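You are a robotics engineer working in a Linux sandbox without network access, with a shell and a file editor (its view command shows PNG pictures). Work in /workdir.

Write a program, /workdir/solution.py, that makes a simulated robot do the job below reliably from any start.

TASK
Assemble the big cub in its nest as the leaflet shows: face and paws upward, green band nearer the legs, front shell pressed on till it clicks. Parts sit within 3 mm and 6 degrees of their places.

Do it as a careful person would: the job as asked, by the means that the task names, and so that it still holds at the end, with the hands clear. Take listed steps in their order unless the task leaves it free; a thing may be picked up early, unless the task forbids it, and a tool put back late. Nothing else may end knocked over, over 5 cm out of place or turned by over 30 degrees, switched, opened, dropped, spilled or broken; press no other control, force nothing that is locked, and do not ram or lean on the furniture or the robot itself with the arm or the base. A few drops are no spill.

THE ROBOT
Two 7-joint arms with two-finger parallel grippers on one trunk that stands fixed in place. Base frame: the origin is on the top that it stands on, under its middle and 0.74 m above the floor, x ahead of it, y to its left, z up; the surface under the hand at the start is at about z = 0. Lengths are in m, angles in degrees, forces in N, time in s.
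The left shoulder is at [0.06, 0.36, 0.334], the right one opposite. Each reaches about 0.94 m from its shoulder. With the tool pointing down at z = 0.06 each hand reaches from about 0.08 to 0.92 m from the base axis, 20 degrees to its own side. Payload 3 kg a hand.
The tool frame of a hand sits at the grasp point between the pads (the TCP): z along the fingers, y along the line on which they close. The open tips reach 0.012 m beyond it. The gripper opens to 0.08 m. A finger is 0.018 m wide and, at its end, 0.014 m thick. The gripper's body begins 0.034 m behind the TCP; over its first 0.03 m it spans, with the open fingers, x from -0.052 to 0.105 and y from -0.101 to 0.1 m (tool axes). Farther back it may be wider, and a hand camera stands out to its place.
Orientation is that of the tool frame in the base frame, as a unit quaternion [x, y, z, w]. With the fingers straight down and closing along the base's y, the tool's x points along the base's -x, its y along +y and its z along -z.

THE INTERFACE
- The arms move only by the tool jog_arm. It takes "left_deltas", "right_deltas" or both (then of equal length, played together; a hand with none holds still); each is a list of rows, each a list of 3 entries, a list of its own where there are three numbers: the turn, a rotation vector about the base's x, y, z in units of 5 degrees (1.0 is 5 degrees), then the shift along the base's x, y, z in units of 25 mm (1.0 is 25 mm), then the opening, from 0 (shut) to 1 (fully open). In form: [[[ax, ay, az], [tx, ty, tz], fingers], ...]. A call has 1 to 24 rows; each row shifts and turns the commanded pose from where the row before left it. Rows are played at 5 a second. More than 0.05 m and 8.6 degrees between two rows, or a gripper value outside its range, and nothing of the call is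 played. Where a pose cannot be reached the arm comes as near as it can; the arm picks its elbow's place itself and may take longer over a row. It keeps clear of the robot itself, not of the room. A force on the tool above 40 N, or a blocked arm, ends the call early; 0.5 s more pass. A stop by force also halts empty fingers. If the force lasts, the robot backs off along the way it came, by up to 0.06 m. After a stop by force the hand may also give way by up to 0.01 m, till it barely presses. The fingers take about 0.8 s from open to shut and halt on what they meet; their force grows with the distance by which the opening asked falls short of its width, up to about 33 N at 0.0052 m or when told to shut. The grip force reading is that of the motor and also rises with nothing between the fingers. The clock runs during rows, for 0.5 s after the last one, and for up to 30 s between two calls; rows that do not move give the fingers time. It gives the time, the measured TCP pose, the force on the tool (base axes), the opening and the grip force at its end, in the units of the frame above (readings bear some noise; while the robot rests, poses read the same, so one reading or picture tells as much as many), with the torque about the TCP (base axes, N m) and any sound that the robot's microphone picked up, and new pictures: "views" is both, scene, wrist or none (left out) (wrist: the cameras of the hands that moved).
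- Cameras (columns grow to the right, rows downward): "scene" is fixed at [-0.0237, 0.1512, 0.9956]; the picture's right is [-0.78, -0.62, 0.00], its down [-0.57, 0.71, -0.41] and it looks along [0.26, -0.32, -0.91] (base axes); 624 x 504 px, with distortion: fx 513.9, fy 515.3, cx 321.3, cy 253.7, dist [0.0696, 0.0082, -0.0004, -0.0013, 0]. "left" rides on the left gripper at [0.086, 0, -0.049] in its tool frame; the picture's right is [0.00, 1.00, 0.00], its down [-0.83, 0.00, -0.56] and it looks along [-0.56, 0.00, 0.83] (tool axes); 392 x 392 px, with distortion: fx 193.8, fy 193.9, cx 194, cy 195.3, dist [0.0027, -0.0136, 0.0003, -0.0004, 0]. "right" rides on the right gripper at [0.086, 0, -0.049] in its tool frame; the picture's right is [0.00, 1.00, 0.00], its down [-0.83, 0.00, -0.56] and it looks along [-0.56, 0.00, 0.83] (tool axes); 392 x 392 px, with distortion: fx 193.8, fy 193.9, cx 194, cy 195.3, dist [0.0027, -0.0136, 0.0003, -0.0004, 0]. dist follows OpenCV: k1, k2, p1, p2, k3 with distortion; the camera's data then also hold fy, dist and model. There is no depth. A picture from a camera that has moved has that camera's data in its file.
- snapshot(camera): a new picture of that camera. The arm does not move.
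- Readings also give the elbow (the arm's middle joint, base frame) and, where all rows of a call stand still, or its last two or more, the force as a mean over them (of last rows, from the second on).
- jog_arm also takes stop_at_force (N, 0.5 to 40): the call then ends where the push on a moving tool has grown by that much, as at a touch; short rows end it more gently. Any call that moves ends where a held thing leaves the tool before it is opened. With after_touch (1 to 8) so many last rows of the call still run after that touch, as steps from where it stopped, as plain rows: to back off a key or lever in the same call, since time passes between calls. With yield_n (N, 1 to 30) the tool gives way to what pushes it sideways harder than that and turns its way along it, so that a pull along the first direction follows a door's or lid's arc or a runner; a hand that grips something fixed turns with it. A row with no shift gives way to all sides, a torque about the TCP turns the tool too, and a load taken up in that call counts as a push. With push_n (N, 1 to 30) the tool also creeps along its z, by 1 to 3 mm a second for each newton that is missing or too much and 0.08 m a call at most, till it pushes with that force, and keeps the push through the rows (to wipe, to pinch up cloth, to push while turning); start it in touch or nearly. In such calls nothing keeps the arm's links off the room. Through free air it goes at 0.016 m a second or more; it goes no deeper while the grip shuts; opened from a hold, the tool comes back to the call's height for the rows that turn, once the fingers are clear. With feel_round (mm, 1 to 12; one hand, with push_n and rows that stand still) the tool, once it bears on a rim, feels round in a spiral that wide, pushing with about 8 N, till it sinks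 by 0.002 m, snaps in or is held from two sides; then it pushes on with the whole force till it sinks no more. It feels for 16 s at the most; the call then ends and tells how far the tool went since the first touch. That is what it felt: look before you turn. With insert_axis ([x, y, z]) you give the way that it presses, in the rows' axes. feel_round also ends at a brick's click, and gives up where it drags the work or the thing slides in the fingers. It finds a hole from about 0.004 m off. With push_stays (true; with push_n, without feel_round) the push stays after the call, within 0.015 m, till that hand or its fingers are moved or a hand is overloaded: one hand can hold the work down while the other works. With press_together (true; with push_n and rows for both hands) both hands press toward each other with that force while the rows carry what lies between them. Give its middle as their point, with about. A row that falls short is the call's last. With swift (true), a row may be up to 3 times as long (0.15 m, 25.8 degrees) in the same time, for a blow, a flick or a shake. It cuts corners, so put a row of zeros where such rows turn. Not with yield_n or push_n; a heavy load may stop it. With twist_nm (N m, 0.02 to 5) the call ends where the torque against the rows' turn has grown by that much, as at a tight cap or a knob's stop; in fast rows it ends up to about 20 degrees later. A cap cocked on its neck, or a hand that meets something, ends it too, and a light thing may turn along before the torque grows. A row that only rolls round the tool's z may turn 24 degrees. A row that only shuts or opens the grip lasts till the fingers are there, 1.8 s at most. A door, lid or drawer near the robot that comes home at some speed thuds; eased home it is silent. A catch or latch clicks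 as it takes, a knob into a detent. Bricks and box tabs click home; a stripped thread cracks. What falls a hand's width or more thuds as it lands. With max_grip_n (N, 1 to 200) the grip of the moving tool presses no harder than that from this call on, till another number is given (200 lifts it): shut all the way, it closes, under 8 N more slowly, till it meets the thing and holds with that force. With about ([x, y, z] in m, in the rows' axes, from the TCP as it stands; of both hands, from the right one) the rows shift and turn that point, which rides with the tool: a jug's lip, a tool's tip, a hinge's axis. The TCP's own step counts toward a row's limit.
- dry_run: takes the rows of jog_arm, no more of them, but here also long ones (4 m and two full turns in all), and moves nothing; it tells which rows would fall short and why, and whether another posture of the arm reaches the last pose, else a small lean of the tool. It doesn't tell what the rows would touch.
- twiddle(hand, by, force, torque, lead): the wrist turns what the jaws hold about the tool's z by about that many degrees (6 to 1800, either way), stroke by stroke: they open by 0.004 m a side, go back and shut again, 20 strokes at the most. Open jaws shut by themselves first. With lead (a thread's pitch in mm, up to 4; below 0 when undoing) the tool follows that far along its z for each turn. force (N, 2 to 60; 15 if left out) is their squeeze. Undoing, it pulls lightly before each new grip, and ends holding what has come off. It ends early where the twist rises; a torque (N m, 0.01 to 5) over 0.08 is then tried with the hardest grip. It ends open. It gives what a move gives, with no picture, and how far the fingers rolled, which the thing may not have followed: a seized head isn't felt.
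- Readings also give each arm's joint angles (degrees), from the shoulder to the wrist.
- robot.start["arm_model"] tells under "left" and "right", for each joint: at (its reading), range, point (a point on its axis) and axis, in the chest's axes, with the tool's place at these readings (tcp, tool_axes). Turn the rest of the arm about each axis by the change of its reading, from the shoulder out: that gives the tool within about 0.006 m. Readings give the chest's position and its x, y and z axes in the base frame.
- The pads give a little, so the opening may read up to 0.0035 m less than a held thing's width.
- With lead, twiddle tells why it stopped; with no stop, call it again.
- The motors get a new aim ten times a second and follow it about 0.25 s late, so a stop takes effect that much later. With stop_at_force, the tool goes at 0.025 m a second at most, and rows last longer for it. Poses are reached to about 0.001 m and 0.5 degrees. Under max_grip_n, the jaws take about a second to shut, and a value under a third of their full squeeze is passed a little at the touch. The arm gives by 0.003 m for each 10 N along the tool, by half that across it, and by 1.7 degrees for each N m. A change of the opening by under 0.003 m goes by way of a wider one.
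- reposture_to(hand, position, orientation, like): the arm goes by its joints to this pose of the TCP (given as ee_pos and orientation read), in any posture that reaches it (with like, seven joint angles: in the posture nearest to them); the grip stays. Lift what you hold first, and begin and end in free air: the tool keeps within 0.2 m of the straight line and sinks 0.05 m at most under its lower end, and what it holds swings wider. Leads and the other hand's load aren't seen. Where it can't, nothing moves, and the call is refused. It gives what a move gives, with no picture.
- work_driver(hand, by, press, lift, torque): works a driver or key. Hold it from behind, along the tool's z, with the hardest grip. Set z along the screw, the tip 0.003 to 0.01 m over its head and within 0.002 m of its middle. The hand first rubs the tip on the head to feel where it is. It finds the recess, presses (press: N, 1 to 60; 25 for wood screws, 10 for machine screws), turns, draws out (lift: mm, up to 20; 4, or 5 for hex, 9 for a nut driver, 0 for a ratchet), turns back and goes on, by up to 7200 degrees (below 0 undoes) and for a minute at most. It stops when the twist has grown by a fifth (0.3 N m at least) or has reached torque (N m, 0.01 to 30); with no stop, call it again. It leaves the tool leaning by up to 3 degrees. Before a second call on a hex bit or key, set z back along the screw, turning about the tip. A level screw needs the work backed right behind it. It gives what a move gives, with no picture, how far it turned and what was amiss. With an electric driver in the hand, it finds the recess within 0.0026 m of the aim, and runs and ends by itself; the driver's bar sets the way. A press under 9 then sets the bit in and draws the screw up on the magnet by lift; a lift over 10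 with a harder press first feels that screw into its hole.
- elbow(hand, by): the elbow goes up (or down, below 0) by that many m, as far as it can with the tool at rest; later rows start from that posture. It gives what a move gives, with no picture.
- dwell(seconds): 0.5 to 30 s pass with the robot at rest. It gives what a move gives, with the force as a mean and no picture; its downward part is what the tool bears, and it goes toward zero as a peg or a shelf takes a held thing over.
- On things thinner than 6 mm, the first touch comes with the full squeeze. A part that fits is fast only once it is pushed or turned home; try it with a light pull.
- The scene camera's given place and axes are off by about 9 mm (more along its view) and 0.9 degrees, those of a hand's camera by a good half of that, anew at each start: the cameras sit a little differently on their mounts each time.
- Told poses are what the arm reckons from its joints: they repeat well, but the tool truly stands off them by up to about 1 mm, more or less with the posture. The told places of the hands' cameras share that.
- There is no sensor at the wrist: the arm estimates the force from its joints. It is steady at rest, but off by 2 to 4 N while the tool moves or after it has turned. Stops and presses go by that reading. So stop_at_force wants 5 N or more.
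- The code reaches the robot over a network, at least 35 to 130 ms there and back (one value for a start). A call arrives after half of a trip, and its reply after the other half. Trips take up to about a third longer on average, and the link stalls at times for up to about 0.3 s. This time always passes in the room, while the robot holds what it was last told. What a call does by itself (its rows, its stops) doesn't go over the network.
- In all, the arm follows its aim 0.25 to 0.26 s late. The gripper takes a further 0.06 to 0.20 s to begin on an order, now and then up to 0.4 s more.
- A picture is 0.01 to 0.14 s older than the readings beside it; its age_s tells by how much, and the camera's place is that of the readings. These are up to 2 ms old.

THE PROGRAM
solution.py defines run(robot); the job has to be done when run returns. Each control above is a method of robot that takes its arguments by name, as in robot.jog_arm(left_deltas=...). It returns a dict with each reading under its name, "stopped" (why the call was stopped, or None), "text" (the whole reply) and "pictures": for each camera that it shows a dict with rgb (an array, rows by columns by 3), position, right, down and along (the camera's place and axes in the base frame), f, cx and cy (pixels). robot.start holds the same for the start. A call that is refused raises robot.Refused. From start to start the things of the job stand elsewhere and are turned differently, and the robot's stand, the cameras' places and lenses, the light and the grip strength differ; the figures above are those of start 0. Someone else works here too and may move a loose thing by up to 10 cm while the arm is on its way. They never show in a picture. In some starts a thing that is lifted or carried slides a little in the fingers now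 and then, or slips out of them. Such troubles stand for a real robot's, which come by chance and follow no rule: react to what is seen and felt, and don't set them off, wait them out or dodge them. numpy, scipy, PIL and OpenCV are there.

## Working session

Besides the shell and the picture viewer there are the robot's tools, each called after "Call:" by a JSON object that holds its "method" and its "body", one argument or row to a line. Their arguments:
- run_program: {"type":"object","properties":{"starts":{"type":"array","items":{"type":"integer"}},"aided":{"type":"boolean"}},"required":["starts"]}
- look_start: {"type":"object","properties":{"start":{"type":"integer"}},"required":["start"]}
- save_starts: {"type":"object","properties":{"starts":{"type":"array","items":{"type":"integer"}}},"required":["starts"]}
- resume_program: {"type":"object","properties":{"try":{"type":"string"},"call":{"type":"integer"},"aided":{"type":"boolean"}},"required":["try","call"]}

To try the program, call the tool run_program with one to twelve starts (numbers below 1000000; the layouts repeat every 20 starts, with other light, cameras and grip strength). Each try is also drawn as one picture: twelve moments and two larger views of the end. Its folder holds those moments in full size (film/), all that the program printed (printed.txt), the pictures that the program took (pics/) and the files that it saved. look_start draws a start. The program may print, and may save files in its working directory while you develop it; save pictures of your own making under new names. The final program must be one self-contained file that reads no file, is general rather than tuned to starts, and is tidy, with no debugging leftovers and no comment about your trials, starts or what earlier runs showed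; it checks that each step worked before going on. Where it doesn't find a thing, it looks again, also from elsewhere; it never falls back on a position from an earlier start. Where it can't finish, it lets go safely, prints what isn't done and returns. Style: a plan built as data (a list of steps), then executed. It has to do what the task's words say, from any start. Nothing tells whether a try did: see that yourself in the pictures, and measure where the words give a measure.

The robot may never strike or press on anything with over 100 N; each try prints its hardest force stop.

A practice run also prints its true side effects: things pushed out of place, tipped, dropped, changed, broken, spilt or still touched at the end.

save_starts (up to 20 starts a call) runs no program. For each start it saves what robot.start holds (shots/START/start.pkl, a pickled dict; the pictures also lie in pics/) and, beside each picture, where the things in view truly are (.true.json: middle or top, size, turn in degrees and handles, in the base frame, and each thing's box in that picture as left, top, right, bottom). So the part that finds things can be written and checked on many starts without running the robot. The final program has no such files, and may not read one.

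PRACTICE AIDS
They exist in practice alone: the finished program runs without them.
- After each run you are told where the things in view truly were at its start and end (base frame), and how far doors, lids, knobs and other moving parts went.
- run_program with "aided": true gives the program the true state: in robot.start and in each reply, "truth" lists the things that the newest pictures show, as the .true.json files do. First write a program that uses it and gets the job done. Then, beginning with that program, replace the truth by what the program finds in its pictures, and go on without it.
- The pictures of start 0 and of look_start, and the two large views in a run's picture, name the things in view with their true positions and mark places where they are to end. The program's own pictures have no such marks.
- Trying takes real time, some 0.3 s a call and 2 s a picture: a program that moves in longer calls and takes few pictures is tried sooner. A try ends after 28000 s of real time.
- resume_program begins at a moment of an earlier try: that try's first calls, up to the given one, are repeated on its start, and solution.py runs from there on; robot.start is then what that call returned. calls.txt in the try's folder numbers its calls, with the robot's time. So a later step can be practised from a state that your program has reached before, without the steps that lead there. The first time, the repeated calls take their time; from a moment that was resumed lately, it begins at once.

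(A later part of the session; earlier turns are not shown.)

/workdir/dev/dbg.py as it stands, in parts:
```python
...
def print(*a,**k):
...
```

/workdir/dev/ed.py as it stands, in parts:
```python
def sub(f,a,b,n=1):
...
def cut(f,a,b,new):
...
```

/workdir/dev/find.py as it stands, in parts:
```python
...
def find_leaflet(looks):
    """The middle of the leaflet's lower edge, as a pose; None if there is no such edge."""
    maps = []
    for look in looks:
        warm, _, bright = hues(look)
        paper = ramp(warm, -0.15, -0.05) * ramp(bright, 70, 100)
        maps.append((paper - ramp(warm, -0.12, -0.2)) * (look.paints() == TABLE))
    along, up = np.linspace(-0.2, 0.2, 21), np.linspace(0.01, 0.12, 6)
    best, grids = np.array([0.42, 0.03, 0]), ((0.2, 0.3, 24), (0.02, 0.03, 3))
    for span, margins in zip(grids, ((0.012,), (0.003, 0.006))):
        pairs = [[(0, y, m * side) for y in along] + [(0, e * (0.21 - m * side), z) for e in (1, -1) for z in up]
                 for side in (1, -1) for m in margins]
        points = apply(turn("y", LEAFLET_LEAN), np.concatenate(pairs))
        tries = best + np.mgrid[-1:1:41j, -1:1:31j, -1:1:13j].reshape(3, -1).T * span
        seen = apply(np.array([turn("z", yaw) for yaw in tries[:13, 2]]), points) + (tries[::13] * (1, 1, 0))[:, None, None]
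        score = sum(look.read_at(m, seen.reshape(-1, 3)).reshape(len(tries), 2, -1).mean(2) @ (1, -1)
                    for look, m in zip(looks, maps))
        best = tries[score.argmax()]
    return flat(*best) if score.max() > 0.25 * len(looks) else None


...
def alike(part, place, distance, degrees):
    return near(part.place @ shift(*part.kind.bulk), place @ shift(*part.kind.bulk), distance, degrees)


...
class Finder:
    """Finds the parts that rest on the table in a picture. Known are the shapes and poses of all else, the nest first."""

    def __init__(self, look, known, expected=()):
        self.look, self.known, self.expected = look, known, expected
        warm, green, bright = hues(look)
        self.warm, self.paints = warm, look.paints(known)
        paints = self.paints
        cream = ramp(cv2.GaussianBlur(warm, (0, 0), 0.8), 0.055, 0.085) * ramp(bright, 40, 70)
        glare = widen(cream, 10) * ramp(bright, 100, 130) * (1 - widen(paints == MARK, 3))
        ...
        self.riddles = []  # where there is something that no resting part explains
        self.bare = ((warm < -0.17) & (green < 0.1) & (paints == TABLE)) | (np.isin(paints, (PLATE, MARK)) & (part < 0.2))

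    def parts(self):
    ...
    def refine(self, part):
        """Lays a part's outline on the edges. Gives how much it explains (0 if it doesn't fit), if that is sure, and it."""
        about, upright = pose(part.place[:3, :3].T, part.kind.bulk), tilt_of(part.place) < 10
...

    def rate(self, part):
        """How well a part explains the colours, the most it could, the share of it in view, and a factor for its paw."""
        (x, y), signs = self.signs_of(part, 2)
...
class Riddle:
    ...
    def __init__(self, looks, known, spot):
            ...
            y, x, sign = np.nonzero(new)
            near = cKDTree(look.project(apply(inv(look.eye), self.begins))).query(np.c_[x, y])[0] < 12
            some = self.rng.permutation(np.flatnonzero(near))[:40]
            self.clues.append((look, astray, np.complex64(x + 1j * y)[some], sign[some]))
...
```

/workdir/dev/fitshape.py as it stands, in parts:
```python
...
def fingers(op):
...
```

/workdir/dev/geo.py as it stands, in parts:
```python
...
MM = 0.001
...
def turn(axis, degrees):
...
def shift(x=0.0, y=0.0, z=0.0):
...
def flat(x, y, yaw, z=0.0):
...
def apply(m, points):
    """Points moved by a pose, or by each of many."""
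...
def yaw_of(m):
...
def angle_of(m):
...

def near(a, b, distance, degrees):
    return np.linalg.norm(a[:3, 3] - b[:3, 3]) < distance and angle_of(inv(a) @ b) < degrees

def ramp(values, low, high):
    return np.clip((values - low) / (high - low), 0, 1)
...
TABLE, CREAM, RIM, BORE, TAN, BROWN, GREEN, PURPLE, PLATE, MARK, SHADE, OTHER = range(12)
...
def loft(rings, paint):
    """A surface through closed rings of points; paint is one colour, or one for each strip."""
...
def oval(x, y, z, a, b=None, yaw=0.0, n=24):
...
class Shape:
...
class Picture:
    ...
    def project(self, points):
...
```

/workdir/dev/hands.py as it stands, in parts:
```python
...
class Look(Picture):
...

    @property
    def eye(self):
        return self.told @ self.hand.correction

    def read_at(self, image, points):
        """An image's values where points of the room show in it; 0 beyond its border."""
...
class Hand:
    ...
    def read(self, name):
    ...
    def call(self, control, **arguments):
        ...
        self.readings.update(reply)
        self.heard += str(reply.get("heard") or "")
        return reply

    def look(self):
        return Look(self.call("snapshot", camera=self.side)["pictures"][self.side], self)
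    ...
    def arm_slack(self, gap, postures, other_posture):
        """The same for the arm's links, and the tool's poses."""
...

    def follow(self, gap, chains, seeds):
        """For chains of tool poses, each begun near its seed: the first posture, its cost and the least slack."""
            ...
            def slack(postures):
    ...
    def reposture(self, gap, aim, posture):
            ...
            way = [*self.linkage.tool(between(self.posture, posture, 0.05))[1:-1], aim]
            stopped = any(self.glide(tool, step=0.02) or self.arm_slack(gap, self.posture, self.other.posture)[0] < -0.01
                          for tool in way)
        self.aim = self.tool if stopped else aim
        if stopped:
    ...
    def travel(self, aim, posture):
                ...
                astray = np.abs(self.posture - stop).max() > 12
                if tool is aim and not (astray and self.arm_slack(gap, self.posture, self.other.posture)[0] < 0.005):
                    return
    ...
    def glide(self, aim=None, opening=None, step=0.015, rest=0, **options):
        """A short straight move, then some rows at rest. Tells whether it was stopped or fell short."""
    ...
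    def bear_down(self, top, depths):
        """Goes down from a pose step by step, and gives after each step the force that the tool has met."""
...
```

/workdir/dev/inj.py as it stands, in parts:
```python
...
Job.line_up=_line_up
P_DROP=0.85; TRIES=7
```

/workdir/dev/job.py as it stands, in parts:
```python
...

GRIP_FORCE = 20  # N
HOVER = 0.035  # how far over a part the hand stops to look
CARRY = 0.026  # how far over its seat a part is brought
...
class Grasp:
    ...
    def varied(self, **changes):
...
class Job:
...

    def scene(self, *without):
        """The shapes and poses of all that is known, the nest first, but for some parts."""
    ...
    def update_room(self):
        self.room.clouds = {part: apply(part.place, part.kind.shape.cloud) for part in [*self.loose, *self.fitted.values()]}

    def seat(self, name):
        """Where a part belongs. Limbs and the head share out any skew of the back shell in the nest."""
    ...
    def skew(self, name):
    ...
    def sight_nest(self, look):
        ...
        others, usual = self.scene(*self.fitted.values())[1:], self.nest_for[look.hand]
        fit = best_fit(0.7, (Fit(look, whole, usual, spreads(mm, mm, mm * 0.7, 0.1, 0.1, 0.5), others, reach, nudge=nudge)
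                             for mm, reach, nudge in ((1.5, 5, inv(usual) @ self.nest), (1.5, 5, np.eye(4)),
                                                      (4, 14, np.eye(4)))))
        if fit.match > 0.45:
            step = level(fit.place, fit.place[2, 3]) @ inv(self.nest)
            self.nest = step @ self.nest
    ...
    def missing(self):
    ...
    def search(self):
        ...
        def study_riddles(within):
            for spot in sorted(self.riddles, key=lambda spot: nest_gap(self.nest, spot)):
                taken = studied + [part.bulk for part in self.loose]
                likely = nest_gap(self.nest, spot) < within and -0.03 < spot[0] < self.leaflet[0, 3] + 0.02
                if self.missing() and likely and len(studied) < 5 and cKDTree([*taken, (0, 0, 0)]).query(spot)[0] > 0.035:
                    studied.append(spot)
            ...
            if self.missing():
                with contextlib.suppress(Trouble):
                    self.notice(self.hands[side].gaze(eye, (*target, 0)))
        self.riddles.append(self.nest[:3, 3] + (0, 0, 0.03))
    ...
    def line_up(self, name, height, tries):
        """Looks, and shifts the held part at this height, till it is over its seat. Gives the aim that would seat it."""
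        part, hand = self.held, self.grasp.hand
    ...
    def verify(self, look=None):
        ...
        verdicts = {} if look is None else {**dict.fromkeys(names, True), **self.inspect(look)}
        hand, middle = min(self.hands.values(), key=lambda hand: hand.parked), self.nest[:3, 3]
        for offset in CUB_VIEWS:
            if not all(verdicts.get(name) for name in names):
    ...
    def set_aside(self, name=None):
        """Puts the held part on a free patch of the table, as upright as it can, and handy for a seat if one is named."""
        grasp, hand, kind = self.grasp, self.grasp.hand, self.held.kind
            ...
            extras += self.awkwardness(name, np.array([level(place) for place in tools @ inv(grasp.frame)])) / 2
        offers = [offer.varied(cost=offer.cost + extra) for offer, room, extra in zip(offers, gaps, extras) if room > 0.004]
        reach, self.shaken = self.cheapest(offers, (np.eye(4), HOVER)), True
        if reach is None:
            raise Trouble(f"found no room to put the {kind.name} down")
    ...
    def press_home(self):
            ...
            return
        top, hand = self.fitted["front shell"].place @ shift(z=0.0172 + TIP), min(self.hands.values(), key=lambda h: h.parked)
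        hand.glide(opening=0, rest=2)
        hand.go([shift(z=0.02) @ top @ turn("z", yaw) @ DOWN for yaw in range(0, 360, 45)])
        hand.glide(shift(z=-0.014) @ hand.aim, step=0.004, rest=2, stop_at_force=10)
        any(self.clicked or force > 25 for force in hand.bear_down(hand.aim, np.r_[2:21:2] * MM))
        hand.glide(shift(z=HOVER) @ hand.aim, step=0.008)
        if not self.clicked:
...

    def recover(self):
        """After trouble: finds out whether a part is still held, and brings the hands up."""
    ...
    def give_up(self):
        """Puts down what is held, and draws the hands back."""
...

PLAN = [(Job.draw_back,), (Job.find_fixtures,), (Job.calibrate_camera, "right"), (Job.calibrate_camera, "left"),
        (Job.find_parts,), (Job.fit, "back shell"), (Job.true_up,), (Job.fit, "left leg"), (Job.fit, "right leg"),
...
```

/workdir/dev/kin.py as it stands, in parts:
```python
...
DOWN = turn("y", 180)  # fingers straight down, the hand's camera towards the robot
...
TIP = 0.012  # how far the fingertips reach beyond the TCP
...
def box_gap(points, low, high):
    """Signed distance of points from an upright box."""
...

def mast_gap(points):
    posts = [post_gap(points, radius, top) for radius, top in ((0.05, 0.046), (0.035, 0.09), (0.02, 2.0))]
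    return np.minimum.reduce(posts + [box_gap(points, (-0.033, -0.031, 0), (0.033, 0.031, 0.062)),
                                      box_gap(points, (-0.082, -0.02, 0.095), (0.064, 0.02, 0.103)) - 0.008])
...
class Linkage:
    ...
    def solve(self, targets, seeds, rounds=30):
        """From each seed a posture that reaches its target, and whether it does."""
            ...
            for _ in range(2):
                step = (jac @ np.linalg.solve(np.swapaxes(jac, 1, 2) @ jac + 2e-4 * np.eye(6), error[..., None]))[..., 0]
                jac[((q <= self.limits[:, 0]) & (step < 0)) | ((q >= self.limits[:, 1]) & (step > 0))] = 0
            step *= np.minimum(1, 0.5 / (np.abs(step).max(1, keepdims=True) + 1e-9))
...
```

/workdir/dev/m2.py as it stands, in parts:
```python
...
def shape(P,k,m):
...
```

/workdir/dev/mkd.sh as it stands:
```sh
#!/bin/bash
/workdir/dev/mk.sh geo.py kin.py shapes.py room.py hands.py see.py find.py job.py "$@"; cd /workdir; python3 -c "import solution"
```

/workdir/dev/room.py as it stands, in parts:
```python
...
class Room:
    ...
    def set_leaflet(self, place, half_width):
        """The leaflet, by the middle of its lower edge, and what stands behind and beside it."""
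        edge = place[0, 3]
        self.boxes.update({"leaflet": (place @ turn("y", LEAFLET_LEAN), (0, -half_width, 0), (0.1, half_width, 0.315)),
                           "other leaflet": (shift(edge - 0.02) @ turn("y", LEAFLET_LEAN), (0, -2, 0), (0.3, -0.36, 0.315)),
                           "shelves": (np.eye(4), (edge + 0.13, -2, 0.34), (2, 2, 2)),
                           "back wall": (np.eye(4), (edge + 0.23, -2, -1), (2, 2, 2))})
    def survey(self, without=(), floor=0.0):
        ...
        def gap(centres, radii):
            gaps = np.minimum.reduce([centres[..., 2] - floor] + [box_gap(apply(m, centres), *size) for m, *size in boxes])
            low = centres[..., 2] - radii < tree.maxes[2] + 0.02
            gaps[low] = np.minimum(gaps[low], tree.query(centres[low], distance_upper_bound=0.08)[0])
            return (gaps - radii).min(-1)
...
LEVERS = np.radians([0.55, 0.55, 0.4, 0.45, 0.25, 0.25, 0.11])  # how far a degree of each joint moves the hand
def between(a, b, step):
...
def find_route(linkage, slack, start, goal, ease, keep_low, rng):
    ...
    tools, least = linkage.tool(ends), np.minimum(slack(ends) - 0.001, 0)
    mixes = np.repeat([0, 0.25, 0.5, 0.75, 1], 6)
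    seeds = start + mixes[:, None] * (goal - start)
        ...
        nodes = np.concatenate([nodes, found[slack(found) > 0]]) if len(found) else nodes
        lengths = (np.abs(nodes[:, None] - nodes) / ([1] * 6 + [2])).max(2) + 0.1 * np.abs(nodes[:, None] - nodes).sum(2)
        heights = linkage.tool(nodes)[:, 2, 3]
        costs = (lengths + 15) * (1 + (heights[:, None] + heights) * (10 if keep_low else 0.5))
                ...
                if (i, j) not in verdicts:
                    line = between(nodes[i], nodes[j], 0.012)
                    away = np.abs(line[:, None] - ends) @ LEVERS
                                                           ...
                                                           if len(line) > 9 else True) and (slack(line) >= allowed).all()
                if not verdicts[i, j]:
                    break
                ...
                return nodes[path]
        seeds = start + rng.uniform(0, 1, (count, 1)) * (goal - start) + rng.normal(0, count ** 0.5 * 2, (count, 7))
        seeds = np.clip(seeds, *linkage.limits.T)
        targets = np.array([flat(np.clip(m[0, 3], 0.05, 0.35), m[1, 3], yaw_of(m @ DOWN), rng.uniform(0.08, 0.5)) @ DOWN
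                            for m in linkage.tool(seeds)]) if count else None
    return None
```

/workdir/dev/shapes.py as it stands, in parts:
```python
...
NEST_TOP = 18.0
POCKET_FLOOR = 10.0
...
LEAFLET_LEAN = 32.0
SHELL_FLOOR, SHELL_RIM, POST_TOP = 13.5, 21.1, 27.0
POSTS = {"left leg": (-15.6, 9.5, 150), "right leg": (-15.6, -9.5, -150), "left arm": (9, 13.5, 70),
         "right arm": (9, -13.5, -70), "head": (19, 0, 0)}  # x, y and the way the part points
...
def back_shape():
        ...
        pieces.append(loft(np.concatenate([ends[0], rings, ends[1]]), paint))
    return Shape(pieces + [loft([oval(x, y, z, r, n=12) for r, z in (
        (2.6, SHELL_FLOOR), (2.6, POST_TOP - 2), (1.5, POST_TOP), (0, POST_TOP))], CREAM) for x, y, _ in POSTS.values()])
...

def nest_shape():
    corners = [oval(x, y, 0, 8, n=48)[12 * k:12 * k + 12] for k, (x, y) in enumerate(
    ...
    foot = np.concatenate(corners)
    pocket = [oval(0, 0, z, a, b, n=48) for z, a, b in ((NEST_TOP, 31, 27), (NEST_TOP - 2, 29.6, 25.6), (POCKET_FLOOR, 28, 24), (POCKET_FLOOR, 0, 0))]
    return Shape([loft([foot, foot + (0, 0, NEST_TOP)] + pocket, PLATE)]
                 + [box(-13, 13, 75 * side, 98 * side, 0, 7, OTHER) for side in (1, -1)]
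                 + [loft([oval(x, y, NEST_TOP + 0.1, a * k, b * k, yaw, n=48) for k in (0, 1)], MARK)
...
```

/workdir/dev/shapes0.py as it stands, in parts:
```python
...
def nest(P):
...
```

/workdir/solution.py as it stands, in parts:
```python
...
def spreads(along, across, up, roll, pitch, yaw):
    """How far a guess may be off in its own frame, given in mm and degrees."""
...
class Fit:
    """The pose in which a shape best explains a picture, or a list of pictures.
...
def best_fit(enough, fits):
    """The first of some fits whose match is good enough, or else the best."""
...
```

```bash
cd /workdir/dev; python3 - <<'E'
from ed import *
s=open('geo.py').read()
open('geo.py','w').write('''"""Assembles the big cub in its nest.

The hands' cameras find the nest and the parts by fitting models of their shapes to the pictures. Each part is
gripped, measured in the fingers, lined up over its seat, lowered and checked; the front shell is pressed till it
clicks. The steps are listed in PLAN, at the end of this file.
"""
'''+s)
sub('kin.py','''                step = (jac @ np.linalg.solve(np.swapaxes(jac, 1, 2) @ jac + 2e-4 * np.eye(6), error[..., None]))[..., 0]
''','''                damped = np.swapaxes(jac, 1, 2) @ jac + 2e-4 * np.eye(6)
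                step = (jac @ np.linalg.solve(damped, error[..., None]))[..., 0]
''')
sub('kin.py','''def mast_gap(points):
''','''def mast_gap(points):
    """Signed distance of points from the mast between the arms, with its foot and bracket."""
''')
cut('shapes.py','    return Shape(pieces + [loft([oval(x, y, z, r, n=12)','def nest_shape','''    post = ((2.6, SHELL_FLOOR), (2.6, POST_TOP - 2), (1.5, POST_TOP), (0, POST_TOP))
    return Shape(pieces + [loft([oval(x, y, z, r, n=12) for r, z in post], CREAM) for x, y, _ in POSTS.values()])


# The pale ovals on the nest's top: middle, half axes and turn.
MARKS = [(53, 0, 20.8, 24.75, 0)] + [(x, y * side, a, b, yaw * side) for side in (1, -1) for x, y, a, b, yaw in (
    (19.72, 43.23, 17.27, 9.87, 70), (-43.43, 25.29, 17.27, 11.35, 150), (68.38, 17.85, 7.86, 7.86, 0))]


''')
sub('shapes.py','''    pocket = [oval(0, 0, z, a, b, n=48) for z, a, b in ((NEST_TOP, 31, 27), (NEST_TOP - 2, 29.6, 25.6), (POCKET_FLOOR, 28, 24), (POCKET_FLOOR, 0, 0))]
''','''    pocket = [oval(0, 0, z, a, b, n=48) for z, a, b in (
        (NEST_TOP, 31, 27), (NEST_TOP - 2, 29.6, 25.6), (POCKET_FLOOR, 28, 24), (POCKET_FLOOR, 0, 0))]
''')
cut('room.py','        edge = place[0, 3]\n','                           "shelves"','''        edge, lean = place[0, 3], turn("y", LEAFLET_LEAN)
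        self.boxes.update({"leaflet": (place @ lean, (0, -half_width, 0), (0.1, half_width, 0.315)),
                           "other leaflet": (shift(edge - 0.02) @ lean, (0, -2, 0), (0.3, -0.36, 0.315)),
''')
sub('room.py','''            gaps = np.minimum.reduce([centres[..., 2] - floor] + [box_gap(apply(m, centres), *size) for m, *size in boxes])
''','''            gaps = np.minimum.reduce([centres[..., 2] - floor]
                                     + [box_gap(apply(m, centres), *size) for m, *size in boxes])
''')
sub('room.py','''        lengths = (np.abs(nodes[:, None] - nodes) / ([1] * 6 + [2])).max(2) + 0.1 * np.abs(nodes[:, None] - nodes).sum(2)
''','''        moves = np.abs(nodes[:, None] - nodes)
        lengths = (moves / ([1] * 6 + [2])).max(2) + 0.1 * moves.sum(2)
''')
cut('room.py','                    line = between(nodes[i], nodes[j], 0.012)','                if not verdicts[i, j]','''                    verdicts[i, j] = verdicts[j, i] = is_clear(between(nodes[i], nodes[j], 0.012))
''')
sub('room.py','''    mixes = np.repeat([0, 0.25''','''
    def is_clear(line):
        away = np.abs(line[:, None] - ends) @ LEVERS
        allowed = (least * np.clip(1.5 - away / ease, 0, 1)).min(1)
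        passes = (slice(2, None, 5), slice(None)) if len(line) > 9 else (slice(None),)
        return all((slack(line[some]) >= allowed[some]).all() for some in passes)

    mixes = np.repeat([0, 0.25''')
sub('room.py','''        seeds = start + rng.uniform(0, 1, (count, 1)) * (goal - start) + rng.normal(0, count ** 0.5 * 2, (count, 7))
        seeds = np.clip(seeds, *linkage.limits.T)
        targets = np.array([flat(np.clip(m[0, 3], 0.05, 0.35), m[1, 3], yaw_of(m @ DOWN), rng.uniform(0.08, 0.5)) @ DOWN
                            for m in linkage.tool(seeds)]) if count else None
    return None
''','''        if not count:
            return None
        seeds = start + rng.uniform(0, 1, (count, 1)) * (goal - start) + rng.normal(0, count ** 0.5 * 2, (count, 7))
        seeds = np.clip(seeds, *linkage.limits.T)
        targets = np.array([flat(np.clip(m[0, 3], 0.05, 0.35), m[1, 3], yaw_of(m @ DOWN), rng.uniform(0.08, 0.5)) @ DOWN
                            for m in linkage.tool(seeds)])
''')
sub('hands.py','''            stopped = any(self.glide(tool, step=0.02) or self.arm_slack(gap, self.posture, self.other.posture)[0] < -0.01
                          for tool in way)
''','''            stopped = any(self.glide(tool, step=0.02) or self.slack_now(gap) < -0.01 for tool in way)
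''')
sub('hands.py','''not (astray and self.arm_slack(gap, self.posture, self.other.posture)[0] < 0.005)''','''not (astray and self.slack_now(gap) < 0.005)''')
sub('hands.py','''    def follow(self''','''    def slack_now(self, gap):
        return self.arm_slack(gap, self.posture, self.other.posture)[0][0]

    def follow(self''')
sub('hands.py','''        self.heard += str(reply.get("heard") or "")
''','''        self.heard += str(reply.get("heard") or "")
        if reply.get("stopped"):
            print(reply["stopped"].split(";")[0])
''')
sub('find.py','''        seen = apply(np.array([turn("z", yaw) for yaw in tries[:13, 2]]), points) + (tries[::13] * (1, 1, 0))[:, None, None]
''','''        turned = apply(np.array([turn("z", yaw) for yaw in tries[:13, 2]]), points)
        seen = turned + (tries[::13] * (1, 1, 0))[:, None, None]
''')
sub('find.py','''    """Finds the parts that rest on the table in a picture. Known are the shapes and poses of all else, the nest first."""''',
'''    """Finds the parts that rest on the table in a picture, given the shapes and poses of all else, the nest first."""''')
sub('find.py','''        self.bare = ((warm < -0.17) & (green < 0.1) & (paints == TABLE)) | (np.isin(paints, (PLATE, MARK)) & (part < 0.2))
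''','''        self.bare = self.open & np.where(paints == TABLE, (warm < -0.17) & (green < 0.1), part < 0.2)
''')
sub('find.py','''        self.warm, self.paints = warm, look.paints(known)
        paints = self.paints
''','''        self.warm = warm
        self.paints = paints = look.paints(known)
''')
sub('find.py','''"""Lays a part's outline on the edges. Gives how much it explains (0 if it doesn't fit), if that is sure, and it."""''',
'''"""Lays a part on the edges. Gives how much it explains (0 if it doesn't fit), whether that is sure, and it."""''')
sub('find.py','''"""How well a part explains the colours, the most it could, the share of it in view, and a factor for its paw."""''',
'''"""How well a part explains the colours, the most it could, its share in view, and a factor for its paw."""''')
sub('find.py','''            near = cKDTree(look.project(apply(inv(look.eye), self.begins))).query(np.c_[x, y])[0] < 12
            some = self.rng.permutation(np.flatnonzero(near))[:40]''','''            close = cKDTree(look.project(apply(inv(look.eye), self.begins))).query(np.c_[x, y])[0] < 12
            some = self.rng.permutation(np.flatnonzero(close))[:40]''')
cut('geo.py','def near(a, b','def ramp','')
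sub('find.py','''    return near(part.place @ shift(*part.kind.bulk), place @ shift(*part.kind.bulk), distance, degrees)
''','''    apart = np.linalg.norm(part.bulk - apply(place, part.kind.bulk))
    return apart < distance and angle_of(inv(part.place) @ place) < degrees
''')
sub('job.py','''        self.room.clouds = {part: apply(part.place, part.kind.shape.cloud) for part in [*self.loose, *self.fitted.values()]}
''','''        parts = [*self.loose, *self.fitted.values()]
        self.room.clouds = {part: apply(part.place, part.kind.shape.cloud) for part in parts}
''')
cut('job.py','        fit = best_fit(0.7, (Fit(look, whole, usual','        if fit.match > 0.45:\n            step','''        searches = ((1.5, 5, inv(usual) @ self.nest), (1.5, 5, np.eye(4)), (4, 14, np.eye(4)))
        fit = best_fit(0.7, (Fit(look, whole, usual, spreads(mm, mm, mm * 0.7, 0.1, 0.1, 0.5), others, reach,
                                 nudge=nudge) for mm, reach, nudge in searches))
''')
sub('job.py','''                taken = studied + [part.bulk for part in self.loose]
''','''                new = cKDTree([*studied, *(part.bulk for part in self.loose), (0, 0, 0)]).query(spot)[0] > 0.035
''')
sub('job.py','''if self.missing() and likely and len(studied) < 5 and cKDTree([*taken, (0, 0, 0)]).query(spot)[0] > 0.035:''','''if self.missing() and likely and new and len(studied) < 5:''')
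sub('job.py','''"""Looks, and shifts the held part at this height, till it is over its seat. Gives the aim that would seat it."""''','''"""Looks, and shifts the held part at this height, till it is over its seat. Gives the aim that seats it."""''')
sub('job.py','''"""Puts the held part on a free patch of the table, as upright as it can, and handy for a seat if one is named."""''','''"""Puts the held part on a free patch of the table, as upright as it can, and handy for any named seat."""''')
sub('job.py','''        offers = [offer.varied(cost=offer.cost + extra) for offer, room, extra in zip(offers, gaps, extras) if room > 0.004]
''','''        offers = [offer.varied(cost=offer.cost + extra)
                  for offer, room, extra in zip(offers, gaps, extras) if room > 0.004]
''')
sub('job.py','''        top, hand = self.fitted["front shell"].place @ shift(z=0.0172 + TIP), min(self.hands.values(), key=lambda h: h.parked)
''','''        hand, top = self.nearest_hand, self.fitted["front shell"].place @ shift(z=0.0172 + TIP)
''')
sub('job.py','''        any(self.clicked or force > 25 for force in hand.bear_down(hand.aim, np.r_[2:21:2] * MM))
''','''        for force in hand.bear_down(hand.aim, np.r_[2:21:2] * MM):
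            if self.clicked or force > 25:
                break
''')
sub('job.py','''        hand, middle = min(self.hands.values(), key=lambda hand: hand.parked), self.nest[:3, 3]
''','''        hand, middle = self.nearest_hand, self.nest[:3, 3]
''')
sub('job.py','''    def scene(self, *without):''','''    @property
    def nearest_hand(self):
        return min(self.hands.values(), key=lambda hand: hand.parked)

    def scene(self, *without):''')
sub('job.py','''    def recover(self):''','''    def faults(self):
        """What was wrong with the cub when it was last checked."""
        return [f"seating the {name}" for name in self.amiss] + [
            f"straightening the {name}" for name in self.fitted if abs(self.skew(name)) > TOLERANCE]

    def recover(self):''')
sub('job.py','GRIP_FORCE = 20  # N\n','TOLERANCE = 6  # degrees by which a part may be turned on its seat\nGRIP_FORCE = 20  # N\n')
i=open('job.py').read().index('PLAN = [')
s=open('job.py').read()[:i]+'''# ---------------------------------------------------------------- the plan

PLAN = [
    ("drawing the hands back", Job.draw_back),
    ("finding the nest and the leaflet", Job.find_fixtures),
    ("calibrating the right camera", Job.calibrate_camera, "right"),
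    ("calibrating the left camera", Job.calibrate_camera, "left"),
    ("finding the parts", Job.find_parts),
    ("laying the back shell in the nest", Job.fit, "back shell"),
    ("straightening the back shell", Job.true_up),
    ("fitting the left leg", Job.fit, "left leg"),
    ("fitting the right leg", Job.fit, "right leg"),
    ("fitting the left arm", Job.fit, "left arm"),
    ("fitting the right arm", Job.fit, "right arm"),
    ("fitting the head", Job.fit, "head"),
    ("straightening the limbs and the head", Job.true_up),
    ("fitting the front shell", Job.fit, "front shell"),
    ("pressing the front shell till it clicks", Job.press_home),
    ("checking the cub", Job.true_up),
    ("taking the hands clear", Job.stand_clear),
]
TRIES = 20


def carry_out(job, action, *arguments):
    """Tries a step till it works, and tells whether it did. No error may leave a part hanging in the fingers."""
    for _ in range(TRIES):
        try:
            action(job, *arguments)
            return True
        except Exception as trouble:
            print(trouble if isinstance(trouble, Trouble) else repr(trouble))
            with contextlib.suppress(Exception):
                job.recover()
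    return False


def run(robot):
    job = Job(robot)
    for number, (_, *step) in enumerate(PLAN):
        if not carry_out(job, *step):
            job.give_up()
            undone = [title for title, *_ in PLAN[number:]]
            break
    else:
        undone = job.faults()
    print("not done: " + ", ".join(undone) if undone else "the cub is assembled")
'''
open('job.py','w').write(s)
sub('job.py','''                with contextlib.suppress(Trouble):
                    action(self)''','''                with contextlib.suppress(Exception):
                    action(self)''')
E
./mkd.sh; awk 'length>120{print FILENAME": "FNR": "length}' ../solution.py; grep -n "near(" ../solution.py; python3 t10.py 3; sed -n '/def press_home/,/^# ---/p' job.py
```

```text
3:  6
    def press_home(self):
        """If the front shell has not clicked yet: presses on it with the fingertips."""
        self.fit("front shell")
        if self.clicked:
            return
        hand, top = self.nearest_hand, self.fitted["front shell"].place @ shift(z=0.0172 + TIP)
        hand.glide(opening=0, rest=2)
        hand.go([shift(z=0.02) @ top @ turn("z", yaw) @ DOWN for yaw in range(0, 360, 45)])
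        hand.glide(shift(z=-0.014) @ hand.aim, step=0.004, rest=2, stop_at_force=10)
        for force in hand.bear_down(hand.aim, np.r_[2:21:2] * MM):
            if self.clicked or force > 25:
                break
        hand.glide(shift(z=HOVER) @ hand.aim, step=0.008)
        if not self.clicked:
            self.loose.append(self.fitted.pop("front shell"))
            self.fetch("front shell")
            self.set_aside()
            self.verify()
            raise Trouble("the front shell did not click")

    def stand_clear(self):
        for hand in self.hands.values():
            hand.park()

    def faults(self):
        """What was wrong with the cub when it was last checked."""
        return [f"seating the {name}" for name in self.amiss] + [
            f"straightening the {name}" for name in self.fitted if abs(self.skew(name)) > TOLERANCE]

    def recover(self):
        """After trouble: finds out whether a part is still held, and brings the hands up."""
        self.failures.update([self.trying] if self.trying else [])
        self.trying = None
        for hand in self.hands.values():
            hand.aim = hand.tool
        if self.held is not None:
            hand = self.grasp.hand
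            hand.glide(rest=4)
            if self.held in self.fitted.values():
                self.verify(self.release(self.grasp.opening))
            elif not self.gripping():
                self.shaken = True
                self.last_seen.append(hand.tool[:3, 3])
                self.notice(self.release(max(hand.read("opening") + 0.005, 0.02)))
        for hand in self.hands.values():
            if hand.aim[2, 3] < 0.06:
                hand.glide(shift(z=HOVER) @ hand.aim, step=0.008)

    def give_up(self):
        """Puts down what is held, and draws the hands back."""
        for action in (Job.set_aside, Job.set_aside, Job.let_go, Job.stand_clear):
            if self.held is not None or action is Job.stand_clear:
                    action(self)

    def let_go(self):
        hand = self.grasp.hand
        hand.glide(shift(z=0.02 - hand.tool[2, 3]) @ hand.tool, step=0.008, stop_at_force=6)
        self.release(hand.read("opening") + 0.01)


# ---------------------------------------------------------------- the plan
```

```bash
cd /workdir/dev; cat > inj2.py <<'E'
# the front shell is only laid on, so that the fingertip press is needed
_lower=Job.lower
def _low(j,aim,press=False):
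    if not press: return _lower(j,aim)
    for f in j.grasp.hand.bear_down(aim,np.r_[-5,-3]*MM): pass
Job.lower=_low
E
./mkd.sh dbg.py inj2.py
```

```text
(no output)
```

Call:
{"method": "run_program", "body": {
  "starts": [3,15],
  "aided": true
}}

```text
start 3: the program ran to its end; ended at 457 s after 278 calls; force stops 0; side effects: none; picture: runs/035_start3/film.png
truly, at the start (base frame, m): back shell middle [0.149, 0.113, 0.014], turned -91.0 degrees; big cub arm middle [0.271, -0.173, 0.009], turned 112.0 degrees; big cub arm middle [0.19, -0.062, 0.009], turned -103.0 degrees; big cub leg middle [0.342, -0.176, 0.014], turned 130.0 degrees; big cub leg middle [0.39, -0.301, 0.014], turned 134.0 degrees; big cub head middle [0.311, 0.31, 0.018], turned 167.0 degrees; front shell middle [0.365, 0.205, 0.009], turned -95.0 degrees; big cub leaflet middle [0.556, -0.021, 0.133], turned -101.0 degrees; top plate middle [0.345, -0.445, 0.007], turned -87.0 degrees
truly, at the end (base frame, m): back shell middle [0.291, 0.03, 0.024], turned -90.0 degrees; big cub arm middle [0.306, 0.064, 0.027], turned -20.0 degrees; big cub arm middle [0.307, -0.003, 0.027], turned -160.0 degrees; big cub leg middle [0.255, 0.05, 0.032], turned 61.0 degrees; big cub leg middle [0.256, 0.01, 0.032], turned 121.0 degrees; big cub head middle [0.336, 0.03, 0.036], turned -90.0 degrees; front shell middle [0.291, 0.03, 0.039], turned -90.0 degrees
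the cub is assembled | yaws 1 1 1 1 -1 -0 1 cpu 134

start 15: the program ran to its end; ended at 724 s after 418 calls; force stops 0; side effects: none; picture: runs/035_start15/film.png
truly, at the start (base frame, m): back shell middle [0.112, 0.13, 0.014], turned -72.0 degrees; big cub arm middle [0.2, -0.213, 0.009], turned 172.0 degrees; big cub arm middle [0.0, -0.194, 0.009], turned 4.0 degrees; big cub leg middle [0.107, -0.171, 0.014], turned -170.0 degrees; big cub leg middle [0.246, -0.279, 0.014], turned 165.0 degrees; big cub head middle [0.007, 0.121, 0.018], turned -73.0 degrees; big cub leaflet middle [0.402, -0.082, 0.133], turned -85.0 degrees; top plate middle [0.195, -0.495, 0.007], turned -87.0 degrees
truly, at the end (base frame, m): back shell middle [0.14, -0.02, 0.024], turned -89.0 degrees; big cub arm middle [0.157, 0.014, 0.027], turned -22.0 degrees; big cub arm middle [0.156, -0.052, 0.027], turned -160.0 degrees; big cub leg middle [0.105, 0.001, 0.032], turned 60.0 degrees; big cub leg middle [0.106, -0.04, 0.032], turned 121.0 degrees; big cub head middle [0.185, -0.019, 0.036], turned -90.0 degrees; front shell middle [0.14, -0.02, 0.039], turned -89.0 degrees
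stopped in row 6 (left hand): the held thing left the tool | the leg is not in the fingers | found no clear route for the right arm | set aside leg 0 | the fingers met something on their way to the arm | found no clear route for the right arm | the arm does not line up with its seat | the cub is assembled | yaws 1 0 0 -2 -0 0 1 cpu 218
```

```bash
cd /workdir/dev; for r in 035_start3 035_start15; do echo $r; grep -n "snap$\|snap *$\|press_home" ../runs/$r/out.txt | sed 's/  */ /g' | cut -c1-170 | tail -8; done; sed -i 's/P_DROP=0.85; TRIES=7/P_DROP=0.5/' inj.py; ./mkd.sh dbg.py inj.py; tail -2 ../solution.py
```

```text
035_start3
654: 437.5 c265 jog r press_home [287.3 30. 81.6] [ 0.5 -0.8 -0.3] F [-0.4 0.6 0.4] op 0.0 
656: 440.3 c267 jog r press_home [289.7 30. 66.5] [ 0.3 -0. 0.1] F [-0.2 0.1 -0.4] op 0.0 
660: 445.2 c271 jog r bear_down [289.7 30.1 60.1] [ 0.3 -0. 0.1] F [ 0.1 -0.4 5.6] op 0.0 snap
661: 446.8 c272 jog r press_home [289.3 29.2 93.5] [ 0.3 -0.1 0.2] F [ 0.3 -0.1 -0.7] op 0.0 
035_start15
915: 700.5 c404 jog r press_home [135.3 -19.8 82.3] [-179.1 -0.7 -0. ] F [-2.7 -2.6 -1.2] op 0.0 
917: 704.5 c406 jog r press_home [140.3 -20.4 66.8] [136.2 0.1 -0.1] F [-0.2 -1.2 1.7] op 0.0 
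921: 709.4 c410 jog r bear_down [140.5 -20. 60.2] [136.1 0.1 -0.1] F [-1.4 -1.9 6.8] op 0.0 snap
922: 711.0 c411 jog r press_home [140.5 -20.8 93.3] [136.1 0.1 -0.1] F [-1.7 0.9 1.2] op 0.0 
Job.line_up=_line_up
P_DROP=0.5
```

Call:
{"method": "run_program", "body": {
  "starts": [9,10,14,16,18,1],
  "aided": true
}}

```text
start 9: the program ran to its end; ended at 1065 s after 571 calls; force stops 0; side effects: none; picture: runs/036_start9/film.png
truly, at the start (base frame, m): back shell middle [0.265, 0.204, 0.014], turned -78.0 degrees; big cub arm middle [0.406, 0.01, 0.009], turned -139.0 degrees; big cub arm middle [0.394, -0.098, 0.009], turned 93.0 degrees; big cub leg middle [0.237, -0.058, 0.014], turned -148.0 degrees; big cub leg middle [0.315, -0.062, 0.014], turned -52.0 degrees; big cub head middle [0.181, 0.189, 0.018], turned 164.0 degrees; front shell middle [0.354, 0.222, 0.009], turned -104.0 degrees; big cub leaflet middle [0.575, 0.107, 0.133], turned -91.0 degrees; top plate middle [0.345, -0.395, 0.007], turned -87.0 degrees
truly, at the end (base frame, m): back shell middle [0.29, 0.08, 0.024], turned -92.0 degrees; big cub arm middle [0.306, 0.113, 0.027], turned -21.0 degrees; big cub arm middle [0.306, 0.047, 0.027], turned -159.0 degrees; big cub leg middle [0.255, 0.06, 0.032], turned 120.0 degrees; big cub leg middle [0.255, 0.1, 0.032], turned 62.0 degrees; big cub head middle [0.335, 0.079, 0.036], turned -89.0 degrees; front shell middle [0.29, 0.08, 0.039], turned -92.0 degrees
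DROP back shell ([0.31, 0.097, 0.032], -91.0, 0) | studied [('back shell', [310.0, 98.0, 31.0], 0)] | set aside back shell 0 | the back shell is turned by 4.0 degrees | the right arm is turned by 3.2 degrees | the head is turned by 3.1 degrees | DROP front shell ([0.29, 0.091, 0.046], -84.0, 0) | studied [('front shell', [290.0, 91.0, 45.0], 1)] | set aside front shell 1 | stopped (left hand): the held thing left the tool | the left arm was stopped on its route | studied [('front shell', [286.0, 30.0, 35.0], 21)] | set aside front shell 20 | the right leg is turned by -16.3 degrees | the left arm is turned by -3.3 degrees | the right arm is turned by 4.1 degrees | the head is turned by 7.0 degrees | the cub is assembled | yaws 0 1 -1 -1 0 -1 0 cpu 392

start 10: the program ran to its end; ended at 1062 s after 567 calls; force stops 0; side effects: none; picture: runs/036_start10/film.png
truly, at the start (base frame, m): back shell middle [0.281, 0.166, 0.014], turned -88.0 degrees; big cub arm middle [0.243, -0.173, 0.009], turned 98.0 degrees; big cub arm middle [0.113, -0.06, 0.009], turned 5.0 degrees; big cub leg middle [0.414, -0.191, 0.014], turned 11.0 degrees; big cub leg middle [0.354, -0.252, 0.014], turned 110.0 degrees; big cub head middle [0.364, 0.2, 0.018], turned 83.0 degrees; front shell middle [0.403, 0.113, 0.009], turned 102.0 degrees; big cub leaflet middle [0.575, 0.022, 0.133], turned -84.0 degrees; top plate middle [0.345, -0.495, 0.007], turned -87.0 degrees
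truly, at the end (base frame, m): back shell middle [0.29, -0.021, 0.024], turned -90.0 degrees; big cub arm middle [0.306, 0.013, 0.027], turned -19.0 degrees; big cub arm middle [0.307, -0.054, 0.027], turned -158.0 degrees; big cub leg middle [0.255, -0.04, 0.032], turned 119.0 degrees; big cub leg middle [0.256, 0.0, 0.032], turned 59.0 degrees; big cub head middle [0.335, -0.021, 0.036], turned -90.0 degrees; front shell middle [0.29, -0.021, 0.039], turned -91.0 degrees
DROP left leg ([0.294, 0.117, 0.008], -132.0, 99) | set aside leg 99 | stopped (left hand): the held thing left the tool | the left arm was stopped on its route | set aside leg 100 | DROP right leg ([0.166, -0.141, 0.008], 75.0, 99) | DROP head ([0.335, -0.054, 0.038], -146.0, 10) | studied [('head', [339.0, -60.0, 34.0], 10)] | set aside head 10 | the back shell is turned by -6.1 degrees | the right arm is turned by -14.6 degrees | the cub is assembled | yaws -1 -1 -2 1 2 -1 -1 cpu 357

start 14: the program ran to its end; ended at 923 s after 510 calls; force stops 0; side effects: none; picture: runs/036_start14/film.png
truly, at the start (base frame, m): back shell middle [0.195, 0.129, 0.014], turned -65.0 degrees; big cub arm middle [0.393, -0.12, 0.009], turned -11.0 degrees; big cub leg middle [0.256, -0.132, 0.014], turned -73.0 degrees; big cub leg middle [0.322, -0.226, 0.014], turned 0.0 degrees; big cub head middle [0.367, 0.327, 0.018], turned -141.0 degrees; front shell middle [0.383, 0.171, 0.009], turned -122.0 degrees; big cub leaflet middle [0.561, 0.01, 0.133], turned -94.0 degrees; top plate middle [0.345, -0.445, 0.007], turned -87.0 degrees
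truly, at the end (base frame, m): back shell middle [0.291, 0.03, 0.024], turned -88.0 degrees; big cub arm middle [0.306, 0.064, 0.027], turned -19.0 degrees; big cub arm middle [0.307, -0.003, 0.027], turned -160.0 degrees; big cub leg middle [0.256, 0.051, 0.032], turned 59.0 degrees; big cub leg middle [0.257, 0.009, 0.032], turned 122.0 degrees; big cub head middle [0.336, 0.03, 0.036], turned -90.0 degrees; front shell middle [0.291, 0.03, 0.039], turned -88.0 degrees
DROP right leg ([0.25, 0.031, 0.036], 132.0, 14) | studied [('leg', [245.0, 26.0, 29.0], 14)] | set aside leg 13 | set aside arm 2 | DROP head ([0.348, 0.02, 0.036], -67.0, 0) | studied [('head', [355.0, 23.0, 32.0], 0)] | DROP front shell ([0.344, 0.071, 0.039], -46.0, 33) | studied [('front shell', [345.0, 72.0, 39.0], 33)] | set aside front shell 34 | the left arm is turned by 14.9 degrees | the right leg is turned by -3.8 degrees | the cub is assembled | yaws 1 -1 2 2 -0 -0 1 cpu 308

start 16: the program ran to its end; ended at 1372 s after 759 calls; force stops 0; side effects: none; picture: runs/036_start16/film.png
truly, at the start (base frame, m): back shell middle [0.112, 0.085, 0.014], turned -79.0 degrees; big cub arm middle [0.198, -0.12, 0.009], turned -126.0 degrees; big cub arm middle [0.321, -0.102, 0.009], turned 108.0 degrees; big cub leg middle [0.335, -0.151, 0.014], turned -108.0 degrees; big cub leg middle [0.278, -0.221, 0.014], turned 177.0 degrees; big cub head middle [0.029, 0.112, 0.018], turned 172.0 degrees; front shell middle [0.311, 0.22, 0.009], turned -121.0 degrees; big cub leaflet middle [0.515, -0.071, 0.133], turned -93.0 degrees; top plate middle [0.295, -0.445, 0.007], turned -87.0 degrees; cavity insert middle [0.205, -0.437, 0.011], turned -96.0 degrees
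truly, at the end (base frame, m): back shell middle [0.241, 0.03, 0.024], turned -90.0 degrees; big cub arm middle [0.257, 0.064, 0.027], turned -19.0 degrees; big cub arm middle [0.257, -0.003, 0.027], turned -160.0 degrees; big cub leg middle [0.206, 0.05, 0.032], turned 61.0 degrees; big cub leg middle [0.206, 0.01, 0.032], turned 120.0 degrees; big cub head middle [0.285, 0.031, 0.036], turned -90.0 degrees; front shell middle [0.241, 0.03, 0.039], turned -90.0 degrees
12 | studied [('arm', [306.0, -151.0, 8.0], 82)] | the arm does not lie as it seemed to | DROP right arm ([0.252, -0.007, 0.026], -87.0, 81) | studied [('arm', [260.0, -11.0, 26.0], 82)] | set aside arm 81 | stopped in row 1 (left hand): the arm was blocked (arm near the robot's body) | the left arm was stopped on its route | found no clear route for the left arm | stopped in row 1 (left hand): the arm was blocked (arm near the robot's body) | the left arm was stopped on its route | found no clear route for the right arm | found no clear route for the left arm | the left arm was stopped on its route | the left arm was stopped on its route | found no clear route for the left arm | found no clear route for the left arm | set aside head 1 | DROP head ([0.3, 0.045, 0.036], -118.0, 0) | studied [('head', [306.0, 42.0, 32.0], 0)] | set aside head 0 | the cub is assembled | yaws 0 1 -0 1 -0 1 0 cpu 467

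start 18: the program ran to its end; ended at 2510 s after 1276 calls; force stops 0; side effects: none; picture: runs/036_start18/film.png
truly, at the start (base frame, m): back shell middle [0.098, 0.152, 0.014], turned -78.0 degrees; big cub arm middle [0.353, -0.052, 0.009], turned -154.0 degrees; big cub arm middle [0.345, -0.143, 0.009], turned 161.0 degrees; big cub leg middle [0.274, -0.113, 0.014], turned 11.0 degrees; big cub leg middle [0.192, -0.195, 0.014], turned -65.0 degrees; big cub head middle [0.428, 0.296, 0.018], turned -102.0 degrees; front shell middle [0.356, 0.178, 0.009], turned -86.0 degrees; big cub leaflet middle [0.53, 0.021, 0.133], turned -88.0 degrees
truly, at the end (base frame, m): back shell middle [0.241, 0.03, 0.024], turned -90.0 degrees; big cub arm middle [0.257, -0.003, 0.027], turned -160.0 degrees; big cub arm middle [0.257, 0.063, 0.027], turned -22.0 degrees; big cub leg middle [0.206, 0.051, 0.032], turned 61.0 degrees; big cub leg middle [0.206, 0.011, 0.032], turned 119.0 degrees; big cub head middle [0.286, 0.031, 0.036], turned -90.0 degrees; front shell middle [0.241, 0.03, 0.039], turned -90.0 degrees
ide leg 5 | the left leg is off its seat | studied [('leg', [198.0, 56.0, 29.0], 9)] | the left leg is off its seat | the right leg is off its seat | studied [('leg', [207.0, 75.0, 28.0], 100)] | studied [('leg', [207.0, 75.0, 28.0], 100), ('leg', [193.0, 2.0, 30.0], 19)] | set aside leg 19 | set aside leg 100 | the left arm is off its seat | the back shell is turned by 19.4 degrees | the back shell is turned by 19.4 degrees | studied [('arm', [260.0, 72.0, 29.0], 13)] | set aside arm 13 | the back shell is off its seat | studied [('back shell', [241.0, 29.0, 24.0], 5)] | the left arm is still not in | DROP right arm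 ([0.311, 0.03, 0.027], -177.0, 3) | studied [('arm', [310.0, 20.0, 27.0], 4)] | DROP head ([0.282, 0.038, 0.043], -90.0, 40) | studied [('head', [285.0, 37.0, 37.0], 40)] | set aside head 40 | the head is turned by -3.9 degrees | the cub is assembled | yaws -0 2 -1 -1 0 1 -0 cpu 1070

start 1: the program ran to its end; ended at 860 s after 489 calls; force stops 0; side effects: none; picture: runs/036_start1/film.png
truly, at the start (base frame, m): back shell middle [0.257, 0.204, 0.014], turned -46.0 degrees; big cub arm middle [0.277, -0.219, 0.009], turned -24.0 degrees; big cub arm middle [0.115, -0.084, 0.009], turned 39.0 degrees; big cub leg middle [0.199, -0.157, 0.014], turned 41.0 degrees; big cub leg middle [0.361, -0.16, 0.014], turned -87.0 degrees; big cub head middle [0.25, 0.318, 0.018], turned 89.0 degrees; front shell middle [0.362, 0.121, 0.009], turned -99.0 degrees; big cub leaflet middle [0.519, 0.067, 0.133], turned -89.0 degrees; top plate middle [0.295, -0.445, 0.007], turned -87.0 degrees
truly, at the end (base frame, m): back shell middle [0.241, 0.03, 0.024], turned -89.0 degrees; big cub arm middle [0.257, -0.003, 0.027], turned -160.0 degrees; big cub arm middle [0.256, 0.064, 0.027], turned -20.0 degrees; big cub leg middle [0.207, 0.01, 0.032], turned 120.0 degrees; big cub leg middle [0.206, 0.051, 0.032], turned 59.0 degrees; big cub head middle [0.286, 0.031, 0.036], turned -89.0 degrees; front shell middle [0.241, 0.03, 0.039], turned -89.0 degrees
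DROP left leg ([0.209, -0.014, 0.032], 65.0, 0) | studied [('leg', [200.0, -10.0, 27.0], 0)] | heard thud | DROP left arm ([0.279, 0.185, 0.008], 19.0, 111) | DROP right arm ([0.22, 0.004, 0.032], -159.0, 17) | studied [('arm', [223.0, -4.0, 29.0], 17)] | set aside arm 18 | DROP head ([0.347, 0.055, 0.027], -89.0, 55) | studied [('head', [350.0, 55.0, 20.0], 55)] | the right leg is turned by -4.2 degrees | the cub is assembled | yaws 1 -1 0 1 -0 1 1 cpu 279
```

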